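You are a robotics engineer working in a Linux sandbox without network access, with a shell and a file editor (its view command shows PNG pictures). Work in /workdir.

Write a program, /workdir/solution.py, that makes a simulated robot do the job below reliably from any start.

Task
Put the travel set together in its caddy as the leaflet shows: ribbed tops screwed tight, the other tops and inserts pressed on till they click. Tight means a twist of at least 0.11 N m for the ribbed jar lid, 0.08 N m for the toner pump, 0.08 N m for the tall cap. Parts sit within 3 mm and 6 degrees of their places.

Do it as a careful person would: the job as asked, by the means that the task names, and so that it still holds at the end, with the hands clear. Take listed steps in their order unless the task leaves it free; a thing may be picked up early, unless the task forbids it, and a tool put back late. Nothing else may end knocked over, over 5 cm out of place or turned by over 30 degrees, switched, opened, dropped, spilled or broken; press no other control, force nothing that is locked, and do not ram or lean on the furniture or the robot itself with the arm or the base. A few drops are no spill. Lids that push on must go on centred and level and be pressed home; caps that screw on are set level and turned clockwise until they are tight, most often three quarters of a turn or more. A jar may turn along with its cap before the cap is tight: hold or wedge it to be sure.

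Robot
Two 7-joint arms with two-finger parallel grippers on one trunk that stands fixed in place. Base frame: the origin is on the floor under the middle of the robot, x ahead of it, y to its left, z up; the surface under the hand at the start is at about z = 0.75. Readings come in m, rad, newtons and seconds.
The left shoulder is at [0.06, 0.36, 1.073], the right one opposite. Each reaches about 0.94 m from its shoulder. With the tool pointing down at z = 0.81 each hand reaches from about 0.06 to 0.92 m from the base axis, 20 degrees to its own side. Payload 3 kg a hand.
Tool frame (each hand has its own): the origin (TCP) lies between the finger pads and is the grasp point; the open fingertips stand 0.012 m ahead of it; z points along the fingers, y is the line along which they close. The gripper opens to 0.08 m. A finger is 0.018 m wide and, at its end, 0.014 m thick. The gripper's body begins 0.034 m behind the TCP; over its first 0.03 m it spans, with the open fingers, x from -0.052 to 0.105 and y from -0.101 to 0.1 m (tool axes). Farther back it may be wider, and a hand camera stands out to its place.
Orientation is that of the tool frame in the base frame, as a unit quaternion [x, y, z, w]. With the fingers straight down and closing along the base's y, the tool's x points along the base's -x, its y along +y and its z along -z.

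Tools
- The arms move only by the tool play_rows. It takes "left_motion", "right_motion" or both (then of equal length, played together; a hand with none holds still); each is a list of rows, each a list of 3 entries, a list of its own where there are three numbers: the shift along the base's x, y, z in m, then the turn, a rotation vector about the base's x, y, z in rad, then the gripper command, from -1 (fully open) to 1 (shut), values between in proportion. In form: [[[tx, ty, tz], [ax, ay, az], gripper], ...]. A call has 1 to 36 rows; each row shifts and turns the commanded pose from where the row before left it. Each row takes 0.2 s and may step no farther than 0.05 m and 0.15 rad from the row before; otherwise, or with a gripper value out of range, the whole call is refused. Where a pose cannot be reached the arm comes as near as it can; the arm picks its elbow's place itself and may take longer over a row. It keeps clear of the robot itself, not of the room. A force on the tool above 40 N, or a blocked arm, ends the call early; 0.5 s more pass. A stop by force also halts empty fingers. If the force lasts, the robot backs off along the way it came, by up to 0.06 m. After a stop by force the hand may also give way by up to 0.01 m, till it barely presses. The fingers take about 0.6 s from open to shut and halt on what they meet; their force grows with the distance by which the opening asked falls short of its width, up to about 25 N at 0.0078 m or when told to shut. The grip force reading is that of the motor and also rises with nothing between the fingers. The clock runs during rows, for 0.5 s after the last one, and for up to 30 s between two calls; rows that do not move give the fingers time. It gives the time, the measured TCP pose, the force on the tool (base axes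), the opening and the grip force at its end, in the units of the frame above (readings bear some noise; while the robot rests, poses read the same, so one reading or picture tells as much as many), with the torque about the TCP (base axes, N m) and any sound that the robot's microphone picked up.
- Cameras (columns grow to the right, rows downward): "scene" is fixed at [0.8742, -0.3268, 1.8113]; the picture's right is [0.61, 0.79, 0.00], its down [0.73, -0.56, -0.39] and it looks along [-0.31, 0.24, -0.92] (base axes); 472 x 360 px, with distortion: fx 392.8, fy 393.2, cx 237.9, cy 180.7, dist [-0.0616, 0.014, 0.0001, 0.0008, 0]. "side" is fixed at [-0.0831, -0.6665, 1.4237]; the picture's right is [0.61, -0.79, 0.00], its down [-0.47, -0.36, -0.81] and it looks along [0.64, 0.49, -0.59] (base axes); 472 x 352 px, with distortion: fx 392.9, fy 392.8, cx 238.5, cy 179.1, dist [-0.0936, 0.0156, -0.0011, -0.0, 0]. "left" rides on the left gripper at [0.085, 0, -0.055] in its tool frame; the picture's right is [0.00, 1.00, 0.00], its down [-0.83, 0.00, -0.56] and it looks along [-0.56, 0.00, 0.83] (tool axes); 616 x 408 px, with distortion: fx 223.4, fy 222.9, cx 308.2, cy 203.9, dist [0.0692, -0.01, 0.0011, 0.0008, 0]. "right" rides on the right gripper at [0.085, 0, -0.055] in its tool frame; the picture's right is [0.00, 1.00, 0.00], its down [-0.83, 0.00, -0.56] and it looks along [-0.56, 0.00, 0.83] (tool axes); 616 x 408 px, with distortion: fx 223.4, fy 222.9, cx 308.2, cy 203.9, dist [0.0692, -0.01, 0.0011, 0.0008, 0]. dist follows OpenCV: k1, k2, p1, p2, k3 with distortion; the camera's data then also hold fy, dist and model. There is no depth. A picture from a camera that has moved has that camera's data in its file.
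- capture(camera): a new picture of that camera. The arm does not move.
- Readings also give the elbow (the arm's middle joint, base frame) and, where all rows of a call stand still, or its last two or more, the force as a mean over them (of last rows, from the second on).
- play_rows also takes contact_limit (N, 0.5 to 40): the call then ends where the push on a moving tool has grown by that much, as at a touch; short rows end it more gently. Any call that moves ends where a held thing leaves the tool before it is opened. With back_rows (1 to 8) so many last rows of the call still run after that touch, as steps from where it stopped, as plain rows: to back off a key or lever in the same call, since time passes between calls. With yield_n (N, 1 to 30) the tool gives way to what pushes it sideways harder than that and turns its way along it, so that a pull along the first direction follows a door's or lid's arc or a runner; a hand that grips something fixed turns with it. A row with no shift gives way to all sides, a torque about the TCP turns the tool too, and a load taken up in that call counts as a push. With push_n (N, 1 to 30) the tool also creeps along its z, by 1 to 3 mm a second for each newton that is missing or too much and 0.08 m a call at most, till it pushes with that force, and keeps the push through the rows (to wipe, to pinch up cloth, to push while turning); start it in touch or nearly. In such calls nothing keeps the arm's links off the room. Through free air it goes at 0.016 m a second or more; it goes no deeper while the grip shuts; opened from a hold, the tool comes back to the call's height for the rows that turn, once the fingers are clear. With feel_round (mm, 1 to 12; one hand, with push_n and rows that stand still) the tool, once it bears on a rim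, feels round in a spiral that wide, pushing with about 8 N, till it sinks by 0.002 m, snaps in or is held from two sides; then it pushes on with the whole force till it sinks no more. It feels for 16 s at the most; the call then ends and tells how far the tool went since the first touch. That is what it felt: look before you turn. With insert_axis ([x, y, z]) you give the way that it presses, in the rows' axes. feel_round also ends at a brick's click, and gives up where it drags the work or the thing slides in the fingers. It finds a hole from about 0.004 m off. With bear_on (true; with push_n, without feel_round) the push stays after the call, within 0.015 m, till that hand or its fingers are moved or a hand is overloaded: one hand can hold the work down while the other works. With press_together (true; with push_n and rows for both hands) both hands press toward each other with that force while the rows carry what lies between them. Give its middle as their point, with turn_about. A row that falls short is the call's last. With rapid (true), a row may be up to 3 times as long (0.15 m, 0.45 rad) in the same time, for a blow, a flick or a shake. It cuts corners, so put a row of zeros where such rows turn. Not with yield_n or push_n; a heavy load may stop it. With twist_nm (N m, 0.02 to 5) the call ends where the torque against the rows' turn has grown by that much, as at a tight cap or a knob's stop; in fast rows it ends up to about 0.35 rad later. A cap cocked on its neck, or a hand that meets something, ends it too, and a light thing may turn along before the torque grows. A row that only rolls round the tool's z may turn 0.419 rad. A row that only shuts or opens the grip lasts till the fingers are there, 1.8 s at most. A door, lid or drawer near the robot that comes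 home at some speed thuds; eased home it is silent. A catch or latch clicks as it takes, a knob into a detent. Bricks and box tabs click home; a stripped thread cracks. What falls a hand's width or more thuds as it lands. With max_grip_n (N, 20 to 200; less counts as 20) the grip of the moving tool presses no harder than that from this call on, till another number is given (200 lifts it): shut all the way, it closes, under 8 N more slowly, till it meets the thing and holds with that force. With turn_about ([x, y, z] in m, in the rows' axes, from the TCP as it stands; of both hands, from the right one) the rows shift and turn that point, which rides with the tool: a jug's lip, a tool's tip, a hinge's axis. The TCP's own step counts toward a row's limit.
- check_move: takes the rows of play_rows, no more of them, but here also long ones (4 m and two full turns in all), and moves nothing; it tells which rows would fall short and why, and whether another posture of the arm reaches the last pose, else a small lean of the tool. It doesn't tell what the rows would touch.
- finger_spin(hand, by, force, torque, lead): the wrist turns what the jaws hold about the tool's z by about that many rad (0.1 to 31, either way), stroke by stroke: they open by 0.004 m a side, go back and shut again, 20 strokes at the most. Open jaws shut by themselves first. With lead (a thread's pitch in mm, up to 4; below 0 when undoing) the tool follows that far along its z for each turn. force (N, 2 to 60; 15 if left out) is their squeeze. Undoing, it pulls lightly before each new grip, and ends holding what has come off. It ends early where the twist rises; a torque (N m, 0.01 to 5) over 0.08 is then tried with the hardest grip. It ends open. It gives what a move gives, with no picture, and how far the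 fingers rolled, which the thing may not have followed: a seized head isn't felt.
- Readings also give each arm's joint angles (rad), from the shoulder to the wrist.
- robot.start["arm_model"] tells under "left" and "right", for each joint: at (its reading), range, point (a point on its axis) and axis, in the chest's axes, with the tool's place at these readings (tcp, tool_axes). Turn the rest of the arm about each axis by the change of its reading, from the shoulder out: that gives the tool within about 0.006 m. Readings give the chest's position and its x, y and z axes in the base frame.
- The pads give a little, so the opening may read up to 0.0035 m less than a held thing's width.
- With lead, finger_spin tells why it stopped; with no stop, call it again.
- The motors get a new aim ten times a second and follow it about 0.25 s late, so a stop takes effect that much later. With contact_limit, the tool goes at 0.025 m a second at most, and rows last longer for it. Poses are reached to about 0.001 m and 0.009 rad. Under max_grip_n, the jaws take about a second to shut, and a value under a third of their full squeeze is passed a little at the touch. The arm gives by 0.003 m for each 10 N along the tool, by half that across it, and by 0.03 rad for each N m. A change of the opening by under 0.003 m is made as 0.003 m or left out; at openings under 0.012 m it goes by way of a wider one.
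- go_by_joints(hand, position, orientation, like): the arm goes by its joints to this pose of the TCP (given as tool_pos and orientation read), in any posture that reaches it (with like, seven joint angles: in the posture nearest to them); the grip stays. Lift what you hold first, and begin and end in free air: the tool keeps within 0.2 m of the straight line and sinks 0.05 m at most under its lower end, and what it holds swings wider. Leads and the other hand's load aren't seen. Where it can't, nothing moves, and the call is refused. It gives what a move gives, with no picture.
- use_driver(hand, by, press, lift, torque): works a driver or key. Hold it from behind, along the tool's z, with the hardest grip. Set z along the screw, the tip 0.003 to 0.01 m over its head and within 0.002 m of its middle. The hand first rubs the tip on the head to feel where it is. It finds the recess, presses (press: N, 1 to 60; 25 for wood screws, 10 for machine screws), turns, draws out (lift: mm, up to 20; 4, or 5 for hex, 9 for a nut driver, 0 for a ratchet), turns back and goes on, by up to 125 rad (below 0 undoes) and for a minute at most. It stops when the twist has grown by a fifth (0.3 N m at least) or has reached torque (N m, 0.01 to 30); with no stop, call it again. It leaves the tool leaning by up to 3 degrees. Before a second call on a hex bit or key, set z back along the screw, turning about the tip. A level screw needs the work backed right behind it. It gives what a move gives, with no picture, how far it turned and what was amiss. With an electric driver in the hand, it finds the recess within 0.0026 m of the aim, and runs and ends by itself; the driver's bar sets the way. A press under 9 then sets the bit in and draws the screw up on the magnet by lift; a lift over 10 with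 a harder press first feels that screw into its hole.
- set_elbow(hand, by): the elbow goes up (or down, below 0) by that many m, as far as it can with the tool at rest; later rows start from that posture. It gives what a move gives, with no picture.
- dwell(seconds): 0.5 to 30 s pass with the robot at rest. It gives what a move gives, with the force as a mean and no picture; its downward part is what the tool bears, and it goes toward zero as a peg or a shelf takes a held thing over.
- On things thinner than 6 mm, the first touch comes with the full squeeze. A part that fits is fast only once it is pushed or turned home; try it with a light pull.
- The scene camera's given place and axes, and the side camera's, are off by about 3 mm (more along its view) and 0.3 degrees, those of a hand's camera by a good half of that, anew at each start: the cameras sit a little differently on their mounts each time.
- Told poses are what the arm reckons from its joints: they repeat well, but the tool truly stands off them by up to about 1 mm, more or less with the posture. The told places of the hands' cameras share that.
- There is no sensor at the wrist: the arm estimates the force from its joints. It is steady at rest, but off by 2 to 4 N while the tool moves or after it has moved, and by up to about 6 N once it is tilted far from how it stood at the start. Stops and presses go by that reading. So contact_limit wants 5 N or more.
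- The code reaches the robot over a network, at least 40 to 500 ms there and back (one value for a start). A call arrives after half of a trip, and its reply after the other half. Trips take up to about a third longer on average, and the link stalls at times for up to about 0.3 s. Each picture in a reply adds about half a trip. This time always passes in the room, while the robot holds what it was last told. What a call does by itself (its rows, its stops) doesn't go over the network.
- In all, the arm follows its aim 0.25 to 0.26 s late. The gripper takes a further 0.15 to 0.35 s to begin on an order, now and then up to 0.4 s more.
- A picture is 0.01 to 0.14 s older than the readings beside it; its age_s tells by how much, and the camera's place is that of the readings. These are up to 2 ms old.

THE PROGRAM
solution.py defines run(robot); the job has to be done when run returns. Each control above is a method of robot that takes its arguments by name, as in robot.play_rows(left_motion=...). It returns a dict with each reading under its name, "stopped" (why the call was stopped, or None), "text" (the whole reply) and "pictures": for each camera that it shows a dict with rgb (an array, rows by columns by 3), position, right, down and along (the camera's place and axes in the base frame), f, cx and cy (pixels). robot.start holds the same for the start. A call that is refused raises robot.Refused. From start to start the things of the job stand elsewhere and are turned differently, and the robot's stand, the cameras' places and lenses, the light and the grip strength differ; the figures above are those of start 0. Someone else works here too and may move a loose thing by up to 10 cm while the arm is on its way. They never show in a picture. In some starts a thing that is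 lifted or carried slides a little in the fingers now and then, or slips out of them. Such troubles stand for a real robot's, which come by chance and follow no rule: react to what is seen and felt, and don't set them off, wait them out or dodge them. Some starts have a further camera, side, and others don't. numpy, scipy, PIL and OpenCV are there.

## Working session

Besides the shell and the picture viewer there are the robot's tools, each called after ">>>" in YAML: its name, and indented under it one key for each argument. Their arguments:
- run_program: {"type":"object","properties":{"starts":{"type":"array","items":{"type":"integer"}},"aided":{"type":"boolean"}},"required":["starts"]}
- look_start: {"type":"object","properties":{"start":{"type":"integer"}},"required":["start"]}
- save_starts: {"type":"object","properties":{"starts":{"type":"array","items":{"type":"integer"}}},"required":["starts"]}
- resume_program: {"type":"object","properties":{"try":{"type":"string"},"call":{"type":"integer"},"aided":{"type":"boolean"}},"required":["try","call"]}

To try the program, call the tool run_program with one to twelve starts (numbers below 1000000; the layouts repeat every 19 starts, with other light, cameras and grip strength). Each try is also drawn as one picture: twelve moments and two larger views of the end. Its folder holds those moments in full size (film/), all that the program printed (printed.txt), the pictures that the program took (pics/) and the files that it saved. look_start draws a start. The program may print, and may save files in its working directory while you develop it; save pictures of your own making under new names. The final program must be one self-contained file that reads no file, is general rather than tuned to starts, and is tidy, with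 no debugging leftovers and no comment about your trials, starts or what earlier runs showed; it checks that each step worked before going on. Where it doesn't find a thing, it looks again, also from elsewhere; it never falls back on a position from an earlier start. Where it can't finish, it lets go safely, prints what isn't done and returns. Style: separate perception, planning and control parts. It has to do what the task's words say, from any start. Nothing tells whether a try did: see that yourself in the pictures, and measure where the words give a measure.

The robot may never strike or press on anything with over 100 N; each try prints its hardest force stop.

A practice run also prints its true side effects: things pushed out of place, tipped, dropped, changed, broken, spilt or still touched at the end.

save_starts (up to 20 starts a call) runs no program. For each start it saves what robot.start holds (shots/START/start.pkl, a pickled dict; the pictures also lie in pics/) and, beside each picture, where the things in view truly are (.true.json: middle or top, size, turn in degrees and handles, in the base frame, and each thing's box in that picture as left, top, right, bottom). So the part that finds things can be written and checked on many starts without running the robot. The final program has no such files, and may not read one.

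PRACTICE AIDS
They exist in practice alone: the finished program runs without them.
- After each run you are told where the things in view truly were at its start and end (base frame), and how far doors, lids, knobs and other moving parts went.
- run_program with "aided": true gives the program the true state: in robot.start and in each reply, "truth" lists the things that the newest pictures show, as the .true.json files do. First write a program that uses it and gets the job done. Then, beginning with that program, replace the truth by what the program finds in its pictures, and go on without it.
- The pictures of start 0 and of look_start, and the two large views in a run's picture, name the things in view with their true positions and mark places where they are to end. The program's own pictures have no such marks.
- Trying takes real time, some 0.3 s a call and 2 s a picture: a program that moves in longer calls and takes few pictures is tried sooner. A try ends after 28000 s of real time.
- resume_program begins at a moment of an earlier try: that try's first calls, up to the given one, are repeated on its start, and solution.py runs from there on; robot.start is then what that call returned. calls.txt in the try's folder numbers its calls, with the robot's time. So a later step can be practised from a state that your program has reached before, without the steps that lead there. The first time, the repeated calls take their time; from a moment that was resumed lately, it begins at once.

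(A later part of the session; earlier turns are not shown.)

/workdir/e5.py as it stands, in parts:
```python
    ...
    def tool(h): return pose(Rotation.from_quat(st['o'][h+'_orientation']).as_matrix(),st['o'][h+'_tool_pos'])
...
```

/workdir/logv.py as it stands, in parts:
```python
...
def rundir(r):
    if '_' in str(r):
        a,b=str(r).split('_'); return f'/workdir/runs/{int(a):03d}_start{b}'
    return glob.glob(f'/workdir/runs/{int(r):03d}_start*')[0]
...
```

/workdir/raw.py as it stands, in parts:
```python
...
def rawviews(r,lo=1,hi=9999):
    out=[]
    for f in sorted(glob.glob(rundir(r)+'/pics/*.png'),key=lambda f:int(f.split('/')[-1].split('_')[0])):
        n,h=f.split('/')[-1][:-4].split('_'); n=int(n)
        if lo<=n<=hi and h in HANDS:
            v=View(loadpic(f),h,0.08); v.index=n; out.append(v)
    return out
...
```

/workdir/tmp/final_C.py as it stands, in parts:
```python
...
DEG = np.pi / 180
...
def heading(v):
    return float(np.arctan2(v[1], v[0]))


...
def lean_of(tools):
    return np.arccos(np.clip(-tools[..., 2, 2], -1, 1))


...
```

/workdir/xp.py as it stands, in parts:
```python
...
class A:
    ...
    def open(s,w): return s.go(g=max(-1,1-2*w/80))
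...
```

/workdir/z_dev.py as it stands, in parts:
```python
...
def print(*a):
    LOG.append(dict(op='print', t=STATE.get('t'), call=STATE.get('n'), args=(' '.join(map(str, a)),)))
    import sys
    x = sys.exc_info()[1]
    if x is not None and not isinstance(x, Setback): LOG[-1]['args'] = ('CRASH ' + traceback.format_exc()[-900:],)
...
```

>>> run_program:
  starts: [219,224,225,226,227,228,229,230,231,232,233,234]
  aided: false

```text
start 219: the program ran to its end; ended at 1030 s after 503 calls; force stops 0; side effects: none; picture: runs/046_start219/film.png
truly, at the start (base frame, m): travel caddy middle [0.55, -0.071, 0.762], turned -89.0 degrees; square jar middle [0.5, 0.123, 0.776], turned -90.0 degrees; cream refill middle [0.427, 0.213, 0.779], turned -135.0 degrees; toner bottle middle [0.594, 0.086, 0.798], turned 96.0 degrees; lip balm middle [0.529, 0.061, 0.775], turned 39.0 degrees; roller bottle middle [0.58, 0.181, 0.788], turned 33.0 degrees; roller ball middle [0.499, -0.316, 0.766], turned 137.0 degrees; talc shaker middle [0.555, -0.223, 0.789], turned 96.0 degrees; brush handle middle [0.57, -0.404, 0.783], turned -124.0 degrees; ribbed jar lid middle [0.404, 0.115, 0.767], turned -96.0 degrees; toner pump middle [0.616, 0.242, 0.763], turned -174.0 degrees; pump button middle [0.434, 0.275, 0.763], turned 158.0 degrees; narrow cover middle [0.533, 0.311, 0.768], turned 177.0 degrees; balm cap middle [0.414, 0.311, 0.767], turned -86.0 degrees; ball holder middle [0.521, 0.225, 0.766], turned -134.0 degrees; tall cap middle [0.394, -0.201, 0.768], turned -63.0 degrees
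truly, at the end (base frame, m): travel caddy middle [0.551, -0.073, 0.762], turned -90.0 degrees; square jar middle [0.517, -0.005, 0.776], turned -178.0 degrees; cream refill middle [0.517, -0.004, 0.783], turned -149.0 degrees; toner bottle middle [0.584, -0.005, 0.798], turned 90.0 degrees; lip balm middle [0.517, -0.073, 0.781], turned 26.0 degrees; roller bottle middle [0.584, -0.072, 0.788], turned -135.0 degrees; roller ball middle [0.585, -0.072, 0.833], turned 62.0 degrees; talc shaker middle [0.585, -0.141, 0.789], turned 92.0 degrees; brush handle middle [0.518, -0.141, 0.783], turned -67.0 degrees; ribbed jar lid middle [0.517, -0.005, 0.8], turned 174.0 degrees; toner pump middle [0.584, -0.005, 0.815], turned -10.0 degrees; pump button middle [0.584, -0.005, 0.857], turned 142.0 degrees; narrow cover middle [0.584, -0.005, 0.857], turned 153.0 degrees; balm cap middle [0.517, -0.073, 0.8], turned -73.0 degrees; ball holder middle [0.584, -0.072, 0.823], turned 52.0 degrees; tall cap middle [0.584, -0.072, 0.831], turned 101.0 degrees
The travel set is complete.

start 224: the program ran to its end; ended at 1026 s after 541 calls; force stops 0; side effects: none; picture: runs/046_start224/film.png
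truly, at the start (base frame, m): travel caddy middle [0.644, -0.154, 0.762], turned 170.0 degrees; square jar middle [0.539, 0.154, 0.776], turned 87.0 degrees; cream refill middle [0.552, 0.085, 0.779], turned 46.0 degrees; toner bottle middle [0.618, 0.139, 0.798], turned 127.0 degrees; lip balm middle [0.735, 0.231, 0.781], turned -85.0 degrees; roller bottle middle [0.725, 0.064, 0.788], turned 14.0 degrees; roller ball middle [0.581, -0.445, 0.766], turned 122.0 degrees; talc shaker middle [0.724, -0.379, 0.789], turned -118.0 degrees; brush handle middle [0.595, -0.323, 0.783], turned 150.0 degrees; ribbed jar lid middle [0.555, 0.013, 0.765], turned -79.0 degrees; toner pump middle [0.633, 0.273, 0.769], turned -161.0 degrees; pump button middle [0.698, 0.211, 0.763], turned 80.0 degrees; narrow cover middle [0.571, 0.311, 0.766], turned 51.0 degrees; balm cap middle [0.574, 0.246, 0.767], turned -52.0 degrees; ball holder middle [0.701, 0.01, 0.76], turned -88.0 degrees; tall cap middle [0.536, -0.443, 0.774], turned 2.0 degrees
truly, at the end (base frame, m): travel caddy middle [0.643, -0.153, 0.762], turned 170.0 degrees; square jar middle [0.716, -0.132, 0.776], turned -10.0 degrees; cream refill middle [0.716, -0.132, 0.783], turned 17.0 degrees; toner bottle middle [0.704, -0.199, 0.798], turned 80.0 degrees; lip balm middle [0.649, -0.119, 0.781], turned -123.0 degrees; roller bottle middle [0.637, -0.187, 0.788], turned -78.0 degrees; roller ball middle [0.637, -0.187, 0.833], turned -51.0 degrees; talc shaker middle [0.571, -0.174, 0.789], turned -77.0 degrees; brush handle middle [0.582, -0.109, 0.783], turned -179.0 degrees; ribbed jar lid middle [0.716, -0.132, 0.8], turned 158.0 degrees; toner pump middle [0.704, -0.199, 0.815], turned -59.0 degrees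; pump button middle [0.704, -0.199, 0.857], turned 49.0 degrees; narrow cover middle [0.704, -0.199, 0.857], turned -42.0 degrees; balm cap middle [0.649, -0.119, 0.8], turned -118.0 degrees; ball holder middle [0.637, -0.187, 0.823], turned 82.0 degrees; tall cap middle [0.637, -0.187, 0.831], turned 139.0 degrees
Setback: the square jar is not quite where it seemed to be.
The travel set is complete.

start 225: the program ran to its end; ended at 974 s after 508 calls; force stops 0; side effects: none; picture: runs/046_start225/film.png
truly, at the start (base frame, m): travel caddy middle [0.59, -0.02, 0.762], turned -90.0 degrees; square jar middle [0.526, 0.248, 0.776], turned 179.0 degrees; cream refill middle [0.571, 0.17, 0.779], turned 108.0 degrees; toner bottle middle [0.634, 0.134, 0.798], turned 107.0 degrees; lip balm middle [0.586, 0.24, 0.781], turned -115.0 degrees; roller bottle middle [0.656, 0.287, 0.788], turned -170.0 degrees; roller ball middle [0.487, -0.231, 0.766], turned 20.0 degrees; talc shaker middle [0.49, -0.332, 0.789], turned 86.0 degrees; brush handle middle [0.622, -0.154, 0.777], turned 102.0 degrees; ribbed jar lid middle [0.465, 0.173, 0.767], turned -90.0 degrees; toner pump middle [0.455, 0.345, 0.769], turned -72.0 degrees; pump button middle [0.584, 0.319, 0.763], turned -11.0 degrees; narrow cover middle [0.524, 0.372, 0.768], turned 154.0 degrees; balm cap middle [0.405, 0.404, 0.76], turned 68.0 degrees; ball holder middle [0.439, 0.112, 0.76], turned 163.0 degrees; tall cap middle [0.504, -0.157, 0.772], turned 110.0 degrees
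truly, at the end (base frame, m): travel caddy middle [0.591, -0.02, 0.762], turned -91.0 degrees; square jar middle [0.558, 0.049, 0.776], turned 179.0 degrees; cream refill middle [0.558, 0.049, 0.783], turned 101.0 degrees; toner bottle middle [0.627, 0.047, 0.798], turned 90.0 degrees; lip balm middle [0.557, -0.019, 0.781], turned -147.0 degrees; roller bottle middle [0.624, -0.021, 0.788], turned 50.0 degrees; roller ball middle [0.625, -0.021, 0.833], turned 6.0 degrees; talc shaker middle [0.623, -0.089, 0.789], turned 66.0 degrees; brush handle middle [0.556, -0.087, 0.783], turned 110.0 degrees; ribbed jar lid middle [0.558, 0.049, 0.8], turned 162.0 degrees; toner pump middle [0.627, 0.047, 0.815], turned -146.0 degrees; pump button middle [0.627, 0.047, 0.857], turned -27.0 degrees; narrow cover middle [0.627, 0.047, 0.857], turned 93.0 degrees; balm cap middle [0.557, -0.019, 0.8], turned 41.0 degrees; ball holder middle [0.624, -0.021, 0.823], turned 45.0 degrees; tall cap middle [0.624, -0.021, 0.831], turned -104.0 degrees
The travel set is complete.

start 226: the program ran to its end; ended at 1635 s after 770 calls; force stops 0; side effects: none; picture: runs/046_start226/film.png
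truly, at the start (base frame, m): travel caddy middle [0.491, -0.014, 0.762], turned 156.0 degrees; square jar middle [0.62, 0.191, 0.776], turned 65.0 degrees; cream refill middle [0.547, 0.172, 0.779], turned 151.0 degrees; toner bottle middle [0.477, 0.245, 0.798], turned -136.0 degrees; lip balm middle [0.549, 0.09, 0.76], turned 0.0 degrees; roller bottle middle [0.584, 0.308, 0.788], turned -14.0 degrees; roller ball middle [0.396, -0.315, 0.766], turned -35.0 degrees; talc shaker middle [0.549, -0.327, 0.789], turned 102.0 degrees; brush handle middle [0.464, -0.218, 0.783], turned -155.0 degrees; ribbed jar lid middle [0.415, 0.173, 0.767], turned -90.0 degrees; toner pump middle [0.47, 0.354, 0.769], turned -91.0 degrees; pump button middle [0.389, 0.293, 0.763], turned 43.0 degrees; narrow cover middle [0.366, 0.401, 0.765], turned -2.0 degrees; balm cap middle [0.496, 0.418, 0.76], turned 178.0 degrees; ball holder middle [0.554, 0.233, 0.766], turned -99.0 degrees; tall cap middle [0.53, -0.21, 0.774], turned -54.0 degrees
truly, at the end (base frame, m): travel caddy middle [0.492, -0.014, 0.762], turned 156.0 degrees; square jar middle [0.687, 0.071, 0.771], turned 86.0 degrees; cream refill middle [0.547, 0.172, 0.779], turned 151.0 degrees; toner bottle middle [0.541, -0.073, 0.798], turned -114.0 degrees; lip balm middle [0.507, 0.018, 0.781], turned -136.0 degrees; roller bottle middle [0.478, -0.045, 0.788], turned -166.0 degrees; talc shaker middle [0.417, -0.017, 0.789], turned 177.0 degrees; brush handle middle [0.443, 0.045, 0.783], turned -140.0 degrees; ribbed jar lid middle [0.415, 0.173, 0.767], turned -90.0 degrees; toner pump middle [0.541, -0.073, 0.815], turned -27.0 degrees; pump button middle [0.541, -0.073, 0.857], turned 45.0 degrees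; narrow cover middle [0.541, -0.073, 0.857], turned -103.0 degrees; balm cap middle [0.507, 0.018, 0.8], turned 24.0 degrees; ball holder middle [0.478, -0.045, 0.823], turned 140.0 degrees; tall cap middle [0.478, -0.045, 0.831], turned 76.0 degrees; talc sifter middle [0.417, -0.017, 0.824], turned 35.0 degrees
Setback: the square jar slipped out of the fingers.
Setback: the square jar has been moved.
Setback: the ball holder slipped out of the fingers.
Not done: square jar, cream refill, jar lid.

start 227: the program ran to its end; ended at 919 s after 496 calls; force stops 0; side effects: none; picture: runs/046_start227/film.png
truly, at the start (base frame, m): travel caddy middle [0.579, -0.084, 0.762], turned -91.0 degrees; square jar middle [0.55, 0.123, 0.776], turned -90.0 degrees; cream refill middle [0.46, 0.195, 0.779], turned -90.0 degrees; toner bottle middle [0.512, 0.216, 0.798], turned -91.0 degrees; lip balm middle [0.608, 0.104, 0.781], turned 43.0 degrees; roller bottle middle [0.593, 0.253, 0.788], turned -161.0 degrees; roller ball middle [0.596, -0.233, 0.766], turned -131.0 degrees; talc shaker middle [0.656, -0.242, 0.789], turned 84.0 degrees; brush handle middle [0.52, -0.358, 0.783], turned -98.0 degrees; ribbed jar lid middle [0.475, 0.076, 0.767], turned 173.0 degrees; toner pump middle [0.604, 0.305, 0.769], turned -159.0 degrees; pump button middle [0.5, 0.261, 0.763], turned 54.0 degrees; narrow cover middle [0.498, 0.314, 0.768], turned -53.0 degrees; balm cap middle [0.414, 0.164, 0.764], turned 171.0 degrees; ball holder middle [0.653, 0.215, 0.766], turned 70.0 degrees; tall cap middle [0.489, -0.297, 0.774], turned 165.0 degrees
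truly, at the end (base frame, m): travel caddy middle [0.578, -0.084, 0.762], turned -93.0 degrees; square jar middle [0.548, -0.014, 0.776], turned -94.0 degrees; cream refill middle [0.548, -0.014, 0.783], turned -117.0 degrees; toner bottle middle [0.615, -0.019, 0.798], turned -95.0 degrees; lip balm middle [0.544, -0.082, 0.781], turned 0.0 degrees; roller bottle middle [0.612, -0.085, 0.788], turned 88.0 degrees; roller ball middle [0.612, -0.085, 0.833], turned 118.0 degrees; talc shaker middle [0.607, -0.154, 0.789], turned 86.0 degrees; brush handle middle [0.54, -0.15, 0.783], turned -70.0 degrees; ribbed jar lid middle [0.548, -0.014, 0.8], turned 105.0 degrees; toner pump middle [0.615, -0.019, 0.815], turned -123.0 degrees; pump button middle [0.615, -0.019, 0.857], turned -11.0 degrees; narrow cover middle [0.615, -0.019, 0.857], turned -50.0 degrees; balm cap middle [0.544, -0.082, 0.8], turned 132.0 degrees; ball holder middle [0.612, -0.085, 0.823], turned -93.0 degrees; tall cap middle [0.612, -0.085, 0.831], turned -32.0 degrees
The travel set is complete.

start 228: the program ran to its end; ended at 1031 s after 516 calls; force stops 0; side effects: none; picture: runs/046_start228/film.png
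truly, at the start (base frame, m): travel caddy middle [0.58, -0.167, 0.762], turned -92.0 degrees; square jar middle [0.566, -0.008, 0.776], turned -147.0 degrees; cream refill middle [0.573, 0.151, 0.779], turned 156.0 degrees; toner bottle middle [0.656, -0.01, 0.798], turned 145.0 degrees; lip balm middle [0.586, 0.09, 0.781], turned -67.0 degrees; roller bottle middle [0.461, 0.131, 0.788], turned -28.0 degrees; roller ball middle [0.607, -0.314, 0.766], turned -21.0 degrees; talc shaker middle [0.531, -0.339, 0.789], turned 40.0 degrees; brush handle middle [0.602, -0.413, 0.783], turned 142.0 degrees; ribbed jar lid middle [0.436, 0.009, 0.767], turned -159.0 degrees; toner pump middle [0.505, 0.216, 0.769], turned 147.0 degrees; pump button middle [0.439, 0.189, 0.763], turned 26.0 degrees; narrow cover middle [0.701, 0.3, 0.762], turned -89.0 degrees; balm cap middle [0.549, 0.272, 0.76], turned 1.0 degrees; ball holder middle [0.474, 0.074, 0.766], turned 3.0 degrees; tall cap middle [0.457, -0.315, 0.772], turned -173.0 degrees
truly, at the end (base frame, m): travel caddy middle [0.58, -0.167, 0.762], turned -93.0 degrees; square jar middle [0.549, -0.098, 0.776], turned -93.0 degrees; cream refill middle [0.55, -0.098, 0.783], turned 118.0 degrees; toner bottle middle [0.618, -0.102, 0.798], turned 175.0 degrees; lip balm middle [0.546, -0.165, 0.781], turned -69.0 degrees; roller bottle middle [0.614, -0.169, 0.788], turned 144.0 degrees; roller ball middle [0.614, -0.17, 0.833], turned -117.0 degrees; talc shaker middle [0.611, -0.237, 0.789], turned 37.0 degrees; brush handle middle [0.543, -0.233, 0.783], turned 174.0 degrees; ribbed jar lid middle [0.549, -0.098, 0.8], turned 85.0 degrees; toner pump middle [0.618, -0.102, 0.815], turned -45.0 degrees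; pump button middle [0.618, -0.102, 0.857], turned -10.0 degrees; narrow cover middle [0.618, -0.102, 0.857], turned -152.0 degrees; balm cap middle [0.546, -0.165, 0.8], turned -62.0 degrees; ball holder middle [0.614, -0.169, 0.823], turned -171.0 degrees; tall cap middle [0.614, -0.169, 0.831], turned -35.0 degrees
The travel set is complete.

start 229: the program ran to its end; ended at 1168 s after 505 calls; force stops 0; side effects: none; picture: runs/046_start229/film.png
truly, at the start (base frame, m): travel caddy middle [0.501, -0.047, 0.762], turned 22.0 degrees; square jar middle [0.483, 0.141, 0.776], turned 77.0 degrees; cream refill middle [0.472, 0.224, 0.779], turned 63.0 degrees; toner bottle middle [0.586, 0.091, 0.798], turned 170.0 degrees; lip balm middle [0.547, 0.257, 0.781], turned -90.0 degrees; roller bottle middle [0.583, 0.2, 0.788], turned -90.0 degrees; roller ball middle [0.558, -0.379, 0.766], turned -8.0 degrees; talc shaker middle [0.467, -0.221, 0.789], turned 56.0 degrees; brush handle middle [0.471, -0.4, 0.783], turned 49.0 degrees; ribbed jar lid middle [0.415, 0.123, 0.767], turned -90.0 degrees; toner pump middle [0.649, 0.242, 0.763], turned -5.0 degrees; pump button middle [0.397, 0.244, 0.763], turned -65.0 degrees; narrow cover middle [0.441, 0.311, 0.768], turned 35.0 degrees; balm cap middle [0.382, 0.308, 0.767], turned -80.0 degrees; ball holder middle [0.531, 0.206, 0.766], turned -36.0 degrees; tall cap middle [0.573, -0.312, 0.774], turned 7.0 degrees
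truly, at the end (base frame, m): travel caddy middle [0.505, -0.048, 0.762], turned 19.0 degrees; square jar middle [0.452, -0.103, 0.776], turned 20.0 degrees; cream refill middle [0.453, -0.103, 0.783], turned 10.0 degrees; toner bottle middle [0.429, -0.039, 0.798], turned 109.0 degrees; lip balm middle [0.517, -0.08, 0.781], turned -140.0 degrees; roller bottle middle [0.494, -0.016, 0.788], turned 166.0 degrees; roller ball middle [0.494, -0.016, 0.833], turned -92.0 degrees; talc shaker middle [0.559, 0.007, 0.789], turned 66.0 degrees; brush handle middle [0.581, -0.057, 0.783], turned 62.0 degrees; ribbed jar lid middle [0.452, -0.103, 0.8], turned 136.0 degrees; toner pump middle [0.429, -0.039, 0.815], turned 75.0 degrees; pump button middle [0.429, -0.039, 0.857], turned -123.0 degrees; narrow cover middle [0.429, -0.039, 0.857], turned -37.0 degrees; balm cap middle [0.517, -0.08, 0.8], turned -168.0 degrees; ball holder middle [0.494, -0.016, 0.823], turned 171.0 degrees; tall cap middle [0.494, -0.016, 0.831], turned -150.0 degrees
The travel set is complete.

start 230: the program ran to its end; ended at 955 s after 506 calls; force stops 0; side effects: none; picture: runs/046_start230/film.png
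truly, at the start (base frame, m): travel caddy middle [0.557, -0.102, 0.762], turned -93.0 degrees; square jar middle [0.514, 0.055, 0.776], turned -175.0 degrees; cream refill middle [0.389, 0.123, 0.779], turned -168.0 degrees; toner bottle middle [0.602, 0.198, 0.798], turned 93.0 degrees; lip balm middle [0.576, 0.09, 0.781], turned -180.0 degrees; roller bottle middle [0.543, 0.182, 0.788], turned 123.0 degrees; roller ball middle [0.479, -0.325, 0.766], turned -46.0 degrees; talc shaker middle [0.599, -0.318, 0.789], turned 16.0 degrees; brush handle middle [0.397, -0.435, 0.783], turned 161.0 degrees; ribbed jar lid middle [0.411, 0.03, 0.767], turned -155.0 degrees; toner pump middle [0.524, 0.292, 0.769], turned -59.0 degrees; pump button middle [0.438, 0.214, 0.763], turned 90.0 degrees; narrow cover middle [0.443, 0.269, 0.768], turned -59.0 degrees; balm cap middle [0.387, 0.281, 0.767], turned 30.0 degrees; ball holder middle [0.434, 0.172, 0.766], turned -23.0 degrees; tall cap middle [0.47, -0.382, 0.774], turned 142.0 degrees
truly, at the end (base frame, m): travel caddy middle [0.551, -0.103, 0.762], turned -97.0 degrees; square jar middle [0.526, -0.032, 0.776], turned 172.0 degrees; cream refill middle [0.526, -0.032, 0.783], turned 155.0 degrees; toner bottle middle [0.594, -0.04, 0.798], turned -6.0 degrees; lip balm middle [0.518, -0.099, 0.781], turned -155.0 degrees; roller bottle middle [0.585, -0.108, 0.788], turned -9.0 degrees; roller ball middle [0.585, -0.108, 0.833], turned -125.0 degrees; talc shaker middle [0.576, -0.175, 0.789], turned 25.0 degrees; brush handle middle [0.509, -0.166, 0.783], turned -176.0 degrees; ribbed jar lid middle [0.526, -0.032, 0.8], turned 147.0 degrees; toner pump middle [0.594, -0.04, 0.817], turned -9.0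 degrees; pump button middle [0.594, -0.04, 0.86], turned 63.0 degrees; narrow cover middle [0.594, -0.04, 0.86], turned -67.0 degrees; balm cap middle [0.518, -0.099, 0.8], turned 11.0 degrees; ball holder middle [0.585, -0.108, 0.823], turned -155.0 degrees; tall cap middle [0.585, -0.108, 0.831], turned 2.0 degrees
The travel set is complete.

start 231: the program ran to its end; ended at 1141 s after 520 calls; force stops 0; side effects: none; picture: runs/046_start231/film.png
truly, at the start (base frame, m): travel caddy middle [0.49, -0.116, 0.762], turned 117.0 degrees; square jar middle [0.484, 0.093, 0.776], turned 155.0 degrees; cream refill middle [0.435, 0.169, 0.779], turned 167.0 degrees; toner bottle middle [0.609, 0.207, 0.798], turned 175.0 degrees; lip balm middle [0.503, 0.194, 0.781], turned -37.0 degrees; roller bottle middle [0.583, 0.15, 0.788], turned -90.0 degrees; roller ball middle [0.46, -0.269, 0.766], turned 12.0 degrees; talc shaker middle [0.577, -0.288, 0.789], turned 24.0 degrees; brush handle middle [0.544, -0.358, 0.783], turned 49.0 degrees; ribbed jar lid middle [0.415, 0.073, 0.767], turned -90.0 degrees; toner pump middle [0.526, 0.269, 0.769], turned 20.0 degrees; pump button middle [0.41, 0.21, 0.763], turned -90.0 degrees; narrow cover middle [0.637, 0.089, 0.764], turned -99.0 degrees; balm cap middle [0.483, 0.286, 0.767], turned 89.0 degrees; ball holder middle [0.563, 0.099, 0.766], turned 82.0 degrees; tall cap middle [0.395, -0.427, 0.774], turned -29.0 degrees
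truly, at the end (base frame, m): travel caddy middle [0.492, -0.117, 0.762], turned 117.0 degrees; square jar middle [0.554, -0.162, 0.776], turned 117.0 degrees; cream refill middle [0.555, -0.162, 0.783], turned 132.0 degrees; toner bottle middle [0.493, -0.192, 0.798], turned 116.0 degrees; lip balm middle [0.522, -0.1, 0.781], turned -43.0 degrees; roller bottle middle [0.462, -0.132, 0.788], turned 136.0 degrees; roller ball middle [0.462, -0.132, 0.833], turned -61.0 degrees; talc shaker middle [0.431, -0.071, 0.789], turned 84.0 degrees; brush handle middle [0.491, -0.041, 0.783], turned 115.0 degrees; ribbed jar lid middle [0.554, -0.162, 0.8], turned 143.0 degrees; toner pump middle [0.493, -0.192, 0.815], turned 45.0 degrees; pump button middle [0.493, -0.192, 0.857], turned -178.0 degrees; narrow cover middle [0.493, -0.192, 0.857], turned 10.0 degrees; balm cap middle [0.522, -0.1, 0.8], turned 78.0 degrees; ball holder middle [0.462, -0.132, 0.823], turned -47.0 degrees; tall cap middle [0.462, -0.132, 0.831], turned -169.0 degrees
The travel set is complete.

start 232: the program ran to its end; ended at 1111 s after 576 calls; force stops 0; side effects: none; picture: runs/046_start232/film.png
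truly, at the start (base frame, m): travel caddy middle [0.627, -0.022, 0.762], turned -91.0 degrees; square jar middle [0.578, 0.125, 0.776], turned -84.0 degrees; cream refill middle [0.615, 0.306, 0.779], turned 85.0 degrees; toner bottle middle [0.674, 0.101, 0.786], turned -92.0 degrees; lip balm middle [0.639, 0.26, 0.781], turned 169.0 degrees; roller bottle middle [0.712, 0.245, 0.788], turned 110.0 degrees; roller ball middle [0.529, -0.298, 0.766], turned 88.0 degrees; talc shaker middle [0.699, -0.232, 0.789], turned -173.0 degrees; brush handle middle [0.529, -0.147, 0.762], turned 54.0 degrees; ribbed jar lid middle [0.531, 0.227, 0.767], turned 96.0 degrees; toner pump middle [0.721, 0.356, 0.769], turned 132.0 degrees; pump button middle [0.543, 0.281, 0.763], turned -176.0 degrees; narrow cover middle [0.506, 0.393, 0.768], turned -102.0 degrees; balm cap middle [0.622, 0.385, 0.767], turned 154.0 degrees; ball holder middle [0.566, 0.338, 0.766], turned 179.0 degrees; tall cap middle [0.493, -0.166, 0.773], turned -143.0 degrees
truly, at the end (base frame, m): travel caddy middle [0.627, -0.024, 0.762], turned -92.0 degrees; square jar middle [0.595, 0.044, 0.776], turned -93.0 degrees; cream refill middle [0.595, 0.044, 0.783], turned 35.0 degrees; toner bottle middle [0.663, 0.042, 0.798], turned 177.0 degrees; lip balm middle [0.594, -0.024, 0.781], turned 119.0 degrees; roller bottle middle [0.662, -0.025, 0.788], turned -33.0 degrees; roller ball middle [0.662, -0.026, 0.833], turned 58.0 degrees; talc shaker middle [0.659, -0.094, 0.789], turned -150.0 degrees; brush handle middle [0.592, -0.09, 0.783], turned -150.0 degrees; ribbed jar lid middle [0.595, 0.044, 0.8], turned 2.0 degrees; toner pump middle [0.663, 0.042, 0.815], turned -67.0 degrees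; pump button middle [0.663, 0.042, 0.857], turned -173.0 degrees; narrow cover middle [0.663, 0.042, 0.857], turned 159.0 degrees; balm cap middle [0.594, -0.024, 0.8], turned 95.0 degrees; ball holder middle [0.662, -0.025, 0.823], turned 1.0 degrees; tall cap middle [0.662, -0.025, 0.831], turned -13.0 degrees
Setback: the wide cover is not quite where it seemed to be.
Setback: the sifter slipped out of the fingers.
The travel set is complete.

start 233: the program ran to its end; ended at 1305 s after 633 calls; force stops 0; side effects: none; picture: runs/046_start233/film.png
truly, at the start (base frame, m): travel caddy middle [0.603, -0.186, 0.762], turned -73.0 degrees; square jar middle [0.607, 0.009, 0.776], turned 76.0 degrees; cream refill middle [0.547, 0.092, 0.779], turned -168.0 degrees; toner bottle middle [0.709, 0.067, 0.798], turned 163.0 degrees; lip balm middle [0.694, 0.17, 0.781], turned 88.0 degrees; roller bottle middle [0.585, 0.178, 0.788], turned -36.0 degrees; roller ball middle [0.53, -0.341, 0.766], turned 145.0 degrees; talc shaker middle [0.497, -0.413, 0.789], turned -120.0 degrees; brush handle middle [0.55, -0.499, 0.783], turned -163.0 degrees; ribbed jar lid middle [0.515, 0.023, 0.767], turned -90.0 degrees; toner pump middle [0.714, 0.22, 0.769], turned 78.0 degrees; pump button middle [0.649, 0.159, 0.763], turned -59.0 degrees; narrow cover middle [0.477, 0.202, 0.768], turned 75.0 degrees; balm cap middle [0.665, 0.248, 0.767], turned 151.0 degrees; ball holder middle [0.595, 0.1, 0.766], turned -90.0 degrees; tall cap middle [0.687, -0.493, 0.774], turned -108.0 degrees
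truly, at the end (base frame, m): travel caddy middle [0.605, -0.185, 0.762], turned -75.0 degrees; square jar middle [0.554, -0.129, 0.776], turned 105.0 degrees; cream refill middle [0.554, -0.129, 0.783], turned -155.0 degrees; toner bottle middle [0.62, -0.111, 0.798], turned -163.0 degrees; lip balm middle [0.572, -0.194, 0.781], turned 2.0 degrees; roller bottle middle [0.638, -0.176, 0.788], turned -180.0 degrees; roller ball middle [0.638, -0.177, 0.833], turned 85.0 degrees; talc shaker middle [0.656, -0.242, 0.789], turned -130.0 degrees; brush handle middle [0.59, -0.26, 0.783], turned -131.0 degrees; ribbed jar lid middle [0.554, -0.129, 0.8], turned 149.0 degrees; toner pump middle [0.62, -0.111, 0.815], turned -6.0 degrees; pump button middle [0.62, -0.111, 0.857], turned -90.0 degrees; narrow cover middle [0.62, -0.111, 0.857], turned 40.0 degrees; balm cap middle [0.572, -0.194, 0.8], turned 81.0 degrees; ball holder middle [0.638, -0.176, 0.823], turned 149.0 degrees; tall cap middle [0.638, -0.176, 0.831], turned 108.0 degrees
Setback: the lip balm has slid in the fingers.
Setback: the square jar slipped out of the fingers.
Setback: the square jar slipped out of the fingers.
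Setback: the square jar slipped out of the fingers.
Setback: the wide cover has been moved.
Setback: the wide cover has been moved.
The travel set is complete.

start 234: the program ran to its end; ended at 1276 s after 553 calls; force stops 0; side effects: none; picture: runs/046_start234/film.png
truly, at the start (base frame, m): travel caddy middle [0.494, -0.01, 0.762], turned -83.0 degrees; square jar middle [0.5, 0.215, 0.776], turned -8.0 degrees; cream refill middle [0.502, 0.151, 0.779], turned 23.0 degrees; toner bottle middle [0.575, 0.19, 0.798], turned -92.0 degrees; lip balm middle [0.568, 0.331, 0.781], turned -17.0 degrees; roller bottle middle [0.562, 0.242, 0.788], turned 97.0 degrees; roller ball middle [0.53, -0.352, 0.766], turned -17.0 degrees; talc shaker middle [0.549, -0.13, 0.783], turned 12.0 degrees; brush handle middle [0.609, -0.154, 0.777], turned 173.0 degrees; ribbed jar lid middle [0.403, 0.162, 0.767], turned -152.0 degrees; toner pump middle [0.501, 0.422, 0.763], turned -55.0 degrees; pump button middle [0.609, 0.322, 0.763], turned 116.0 degrees; narrow cover middle [0.636, 0.388, 0.763], turned 85.0 degrees; balm cap middle [0.619, 0.121, 0.761], turned -131.0 degrees; ball holder middle [0.514, 0.318, 0.766], turned 77.0 degrees; tall cap middle [0.392, -0.194, 0.774], turned -52.0 degrees
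truly, at the end (base frame, m): travel caddy middle [0.491, -0.012, 0.762], turned -87.0 degrees; square jar middle [0.453, 0.054, 0.776], turned 3.0 degrees; cream refill middle [0.453, 0.053, 0.783], turned 12.0 degrees; toner bottle middle [0.522, 0.058, 0.798], turned -87.0 degrees; lip balm middle [0.458, -0.014, 0.781], turned -64.0 degrees; roller bottle middle [0.526, -0.01, 0.788], turned -86.0 degrees; roller ball middle [0.526, -0.01, 0.833], turned -88.0 degrees; talc shaker middle [0.529, -0.078, 0.789], turned -27.0 degrees; brush handle middle [0.462, -0.082, 0.783], turned -169.0 degrees; ribbed jar lid middle [0.453, 0.054, 0.8], turned 123.0 degrees; toner pump middle [0.522, 0.058, 0.815], turned -98.0 degrees; pump button middle [0.522, 0.058, 0.857], turned 67.0 degrees; narrow cover middle [0.522, 0.058, 0.857], turned -123.0 degrees; balm cap middle [0.458, -0.014, 0.8], turned -160.0 degrees; ball holder middle [0.526, -0.01, 0.823], turned -155.0 degrees; tall cap middle [0.526, -0.01, 0.831], turned 104.0 degrees
Setback: the wide cover is not quite where it seemed to be.
Setback: the ball holder has been moved.
The travel set is complete.
```

```bash
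cd /workdir; cat > t_tl.py <<'E'
"""timeline of a tidy run from its pictures: python t_tl.py RUN t0 t1"""
from raw import *
vs=rawviews(sys.argv[1]); t0,t1=map(float,sys.argv[2:4])
calls=[l.split() for l in open(rundir(sys.argv[1])+'/calls.txt')]
caps=[(int(c[0]),float(c[1])) for c in calls if c[3]=='capture']
for v,c in zip(vs,caps[-len(vs):]):
    if t0<=c[1]<=t1: print(v.index,v.hand[0],c,(v.tool[:3,3]*1000).round().astype(int),'lean',round(lean_of(v.tool)/DEG),'yaw',round(heading(-v.tool[:3,0])/DEG))
E
python t_tl.py 46_230 480 960 | grep -n "" | head -70; sed -n 110,185p src/e1_arm.py; cat src/b5_job.py | sed -n 1,83p
```

```text
1:290 l (251, 487.2) [595 -39 870] lean 0 yaw 173
2:296 r (256, 499.9) [ 571 -229  831] lean 0 yaw 49
3:298 r (258, 501.7) [ 532 -275  821] lean 0 yaw 49
4:303 r (263, 510.9) [ 625 -138  877] lean 1 yaw 38
5:305 r (265, 512.6) [ 578 -175  867] lean 1 yaw 38
6:315 r (274, 531.2) [419 229 832] lean 0 yaw 105
7:317 r (276, 533.0) [435 171 823] lean 0 yaw 105
8:322 r (281, 542.3) [ 517 -100  879] lean 1 yaw 83
9:324 r (283, 544.1) [ 586 -108  869] lean 1 yaw 83
10:336 r (294, 566.8) [503 196 826] lean 36 yaw -160
11:338 r (296, 568.8) [473 261 815] lean 36 yaw -160
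12:345 r (303, 581.9) [520 252 931] lean 55 yaw 87
13:347 r (305, 583.8) [590 248 921] lean 55 yaw 87
14:356 l (313, 609.0) [623 208 893] lean 0 yaw -57
15:358 l (315, 610.8) [590 259 884] lean 0 yaw -56
16:364 l (320, 622.1) [572 -93 954] lean 0 yaw -113
17:366 l (322, 624.7) [594 -40 944] lean 0 yaw -113
18:398 l (353, 673.8) [593 -38 892] lean 0 yaw -127
19:406 l (361, 686.1) [595 -38 890] lean 0 yaw -122
20:409 l (363, 690.0) [ 433 -320  825] lean 17 yaw -88
21:411 l (365, 692.2) [ 429 -231  815] lean 17 yaw -88
22:416 l (370, 701.4) [ 633 -130  886] lean 0 yaw -52
23:418 l (372, 703.2) [ 578 -173  876] lean 0 yaw -52
24:429 r (382, 728.4) [ 518 -282  829] lean 0 yaw 50
25:431 r (384, 730.2) [ 480 -328  820] lean 0 yaw 50
26:436 r (389, 739.4) [633 -70 888] lean 0 yaw 38
27:438 r (391, 741.4) [ 585 -108  878] lean 0 yaw 38
28:444 r (397, 750.4) [ 586 -108  891] lean 0 yaw 38
29:446 r (399, 754.6) [419 270 827] lean 0 yaw 109
30:448 r (401, 756.4) [438 214 817] lean 0 yaw 109
31:453 r (406, 765.3) [601  19 911] lean 0 yaw 84
32:456 r (408, 767.1) [594 -41 901] lean 0 yaw 84
33:465 r (417, 783.2) [ 517 -345  840] lean 0 yaw 40
34:467 r (419, 785.0) [ 471 -382  829] lean 0 yaw 39
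35:472 r (424, 795.0) [ 518 -119  908] lean 0 yaw 98
36:474 r (426, 796.8) [ 587 -109  898] lean 0 yaw 98
37:505 r (455, 863.9) [ 587 -108  884] lean 0 yaw 78
38:507 r (457, 868.8) [425 326 830] lean 0 yaw 107
39:509 r (459, 870.6) [443 269 820] lean 0 yaw 107
40:514 r (464, 880.4) [585  19 920] lean 0 yaw 100
41:516 r (466, 882.2) [595 -40 911] lean 0 yaw 100
42:552 r (501, 940.7) [ 500 -120  921] lean 10 yaw 60
43:554 r (503, 943.4) [592 -43 909] lean 20 yaw 100
44:556 r (505, 946.1) [439  -5 893] lean 40 yaw 140
        return not self.stopped

    def aim_after(self, poses, push):
        """A stop leaves the aim where the tool is, and a push below that. In free air it is drawn toward the readings,
        which scatter about it."""
        goal, gap = poses[-1], poses[-1][:3, 3] - self.tool[:3, 3]
        if self.stopped or np.linalg.norm(gap) > 12 * MM or turn_between(goal, self.tool) > 3 * DEG:
            return self.tool
        if push:
            return raised(goal, -gap[2] - GIVE * push)
        free = self.force[2] < 4 and differ(poses[0], goal)
        return blend(goal, self.tool, free * (0.3 if np.linalg.norm(gap) < 2 * MM else 0.7))

    def move(self, *corners, step=0.04, **options):
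        """Moves straight from corner to corner, with a pause at each so as not to cut it."""
        legs = [waypoints(ends, step, 0.14) for ends in itertools.pairwise([self.aim, *corners]) if differ(*ends)]
        return self.play([T for leg in legs for T in leg] or [self.aim], **options)

    def back_out(self):
        """Goes back a little along the rows that were last played."""
        reached = np.argmin([np.linalg.norm(T[:3, 3] - self.tool[:3, 3]) + 0.1 * turn_between(T, self.tool) for T in self.trail])
        self.move(*self.trail[max(reached - 3, 0):reached][::-1])

    def swing(self, goal, posture):
        """Goes to a pose by the joints, and tells whether the robot agreed to."""
        try:
            self.read(self.robot.go_by_joints(hand=self.hand, position=goal[:3, 3].tolist(), like=posture.tolist(),
                                              orientation=Rotation.from_matrix(goal[:3, :3]).as_quat().tolist()))
        except self.robot.Refused:
            return False
        self.aim, self.trail = self.tool, [self.tool]
        self.check_load()
        return True

    def set_opening(self, opening, **options):
        self.opening = opening
        self.play([self.aim] * 3, **options)

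    def hold(self, name, grip):
        """Shuts the fingers on a part, and tells whether they met something of its width."""
        self.set_opening(0.0, max_grip_n=200)
        if abs(self.width - grip.width + 0.5 * MM) < 3 * MM:
            self.load, self.grip = name, grip
        return self.load is not None

    def let_go(self, opening):
        self.ease()
        self.load = None
        self.set_opening(opening)

    def meets(self, width):
        """Narrows the opening, and tells whether there is a thing of that width between the fingers."""
        self.set_opening(max(width - 8 * MM, 0))
        return self.width > max(width - 4.5 * MM, 2 * MM)

    def ease(self):
        """Takes the push off that a contact has left."""
        rise = max(self.tool[2, 3] - self.aim[2, 3], GIVE * self.force[2] * (self.force[2] > 4))
        if rise > MM:
            self.move(raised(self.aim, rise))

    def press(self, forces, bottom):
        """Presses straight down, to that height at most, with one force after the other until there is a click."""
        for force in forces:
            if not self.clicked:
                self.move(raised(self.aim, bottom - self.aim[2, 3] - 1.3 * GIVE * force), step=MM, contact_limit=force)
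                self.ease()

    def twist(self, angle, axis, step, **options):
        """Turns the tool about the vertical through a point, and tells by how much it did."""
        start = self.aim
        angles = np.linspace(0, angle, int(np.ceil(abs(angle) / step)) + 1)
        self.play([turned_about(start, part * UP, axis) for part in angles], **options)
        return angle / 2 + wrapped(heading(self.aim[:3, 1]) - heading(start[:3, 1]) - angle / 2)


@dataclass
class Step:
    """Where a part goes and how it is handled. Lengths are given in mm and kept in m."""

    onto: str  # what it goes into or onto
    fit: str  # "loose", "click" or "screw"
    seat: float  # the height of its foot above the foot of that
    travel: float  # how far above its seat it is let go, or meets its catch or its thread
    width: float  # its width where it is held
    hold: float  # the height of the TCP above its foot when it is held from above
    turns: float = 0.0  # the length of its thread

    def __post_init__(self):
        self.seat, self.travel, self.width, self.hold = np.array([self.seat, self.travel, self.width, self.hold]) * MM


# In the order of the leaflet.
STEPS = {
    "brush handle": Step("caddy", "loose", 6, 0, 23.6, 38),
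    "lip balm": Step("caddy", "loose", 6, 0, 19.4, 32),
    "square jar": Step("caddy", "loose", 6, 0, 47.2, 33),
    "brush head": Step("brush handle", "click", 45.5, 6.5, 31.2, 15),
    "cream refill": Step("square jar", "loose", 3.5, 4, 32.8, 48),
    "wide cover": Step("brush head", "click", 3.5, 1.5, 31.6, 20),
    "balm cap": Step("lip balm", "click", 31.6, 1.5, 20.4, 19),
    "jar lid": Step("square jar", "screw", 32.3, 3.4, 47.6, 19, 1.25),
    "talc shaker": Step("caddy", "loose", 6, 0, 37.8, 45),
    "roller bottle": Step("caddy", "loose", 6, 0, 34.4, 45),
    "toner bottle": Step("caddy", "loose", 6, 0, 34.8, 60),
    "sifter": Step("talc shaker", "click", 59.8, 1, 31.8, 20),
    "ball holder": Step("roller bottle", "click", 56.7, 6.2, 25.8, 22),
    "toner pump": Step("toner bottle", "screw", 14, 4.5, 27.2, 75, 1.5),
    "talc cap": Step("talc shaker", "click", 59.8, 1.2, 37.4, 18),
    "roller ball": Step("ball holder", "loose", 10, 5, 20, 19),
    "pump button": Step("toner pump", "click", 79.2, 1.2, 17.6, 16),
    "tall cap": Step("roller bottle", "screw", 56, 3.5, 34.4, 29, 1.25),
    "narrow cover": Step("toner pump", "click", 73.8, 1.4, 26, 20),
}
ORDER = tuple(STEPS)


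def carriers(name):
    """The part and those that carry it, down to the one that stands in the caddy."""
    onto = STEPS[name].onto
    return [name] + ([] if onto == "caddy" else carriers(onto))


def lift_of(name):
    """How high the foot of a part belongs above that of the one that stands in the well."""
    return sum(STEPS[part].seat for part in carriers(name)[:-1])


@cache
def stacked(names):
    """One shape for parts that have been put together; the first of them stands in the caddy."""
    base = SHAPES[names[0]]
    if len(names) == 1:
        return base
    widest = max(names[1:], key=lambda name: SHAPES[name].radius)
    coats = [(material, top and top + lift_of(widest) / MM) for material, top in SHAPES[widest].paint]
    return Shape(*(lathe.lifted(lift_of(name)) for name in names for lathe in SHAPES[name].lathes),
                 paint=[(base.paint[0][0], base.solids[0].profile[:, 1].max() / MM), *coats])


def define_units():
    """Parts that are fast on each other can be handled as one. Enters these units in the tables, and returns their parts."""
    units = {}
    for top in (name for name in ORDER if STEPS[name].fit != "loose"):
        base, step = carriers(top)[-1], STEPS[top]
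        name = f"{base} with the {top}"
        units[name] = tuple(part for part in ORDER[:ORDER.index(top) + 1] if carriers(part)[-1] == base)
        SHAPES[name], WELLS[name] = stacked(units[name]), WELLS[base]
        STEPS[name] = Step("caddy", "loose", STEPS[base].seat / MM, 0, step.width / MM, (lift_of(top) + step.hold) / MM)
    return units


UNITS = define_units()


def well_of(name):
    return WELLS[carriers(name)[-1]]
```

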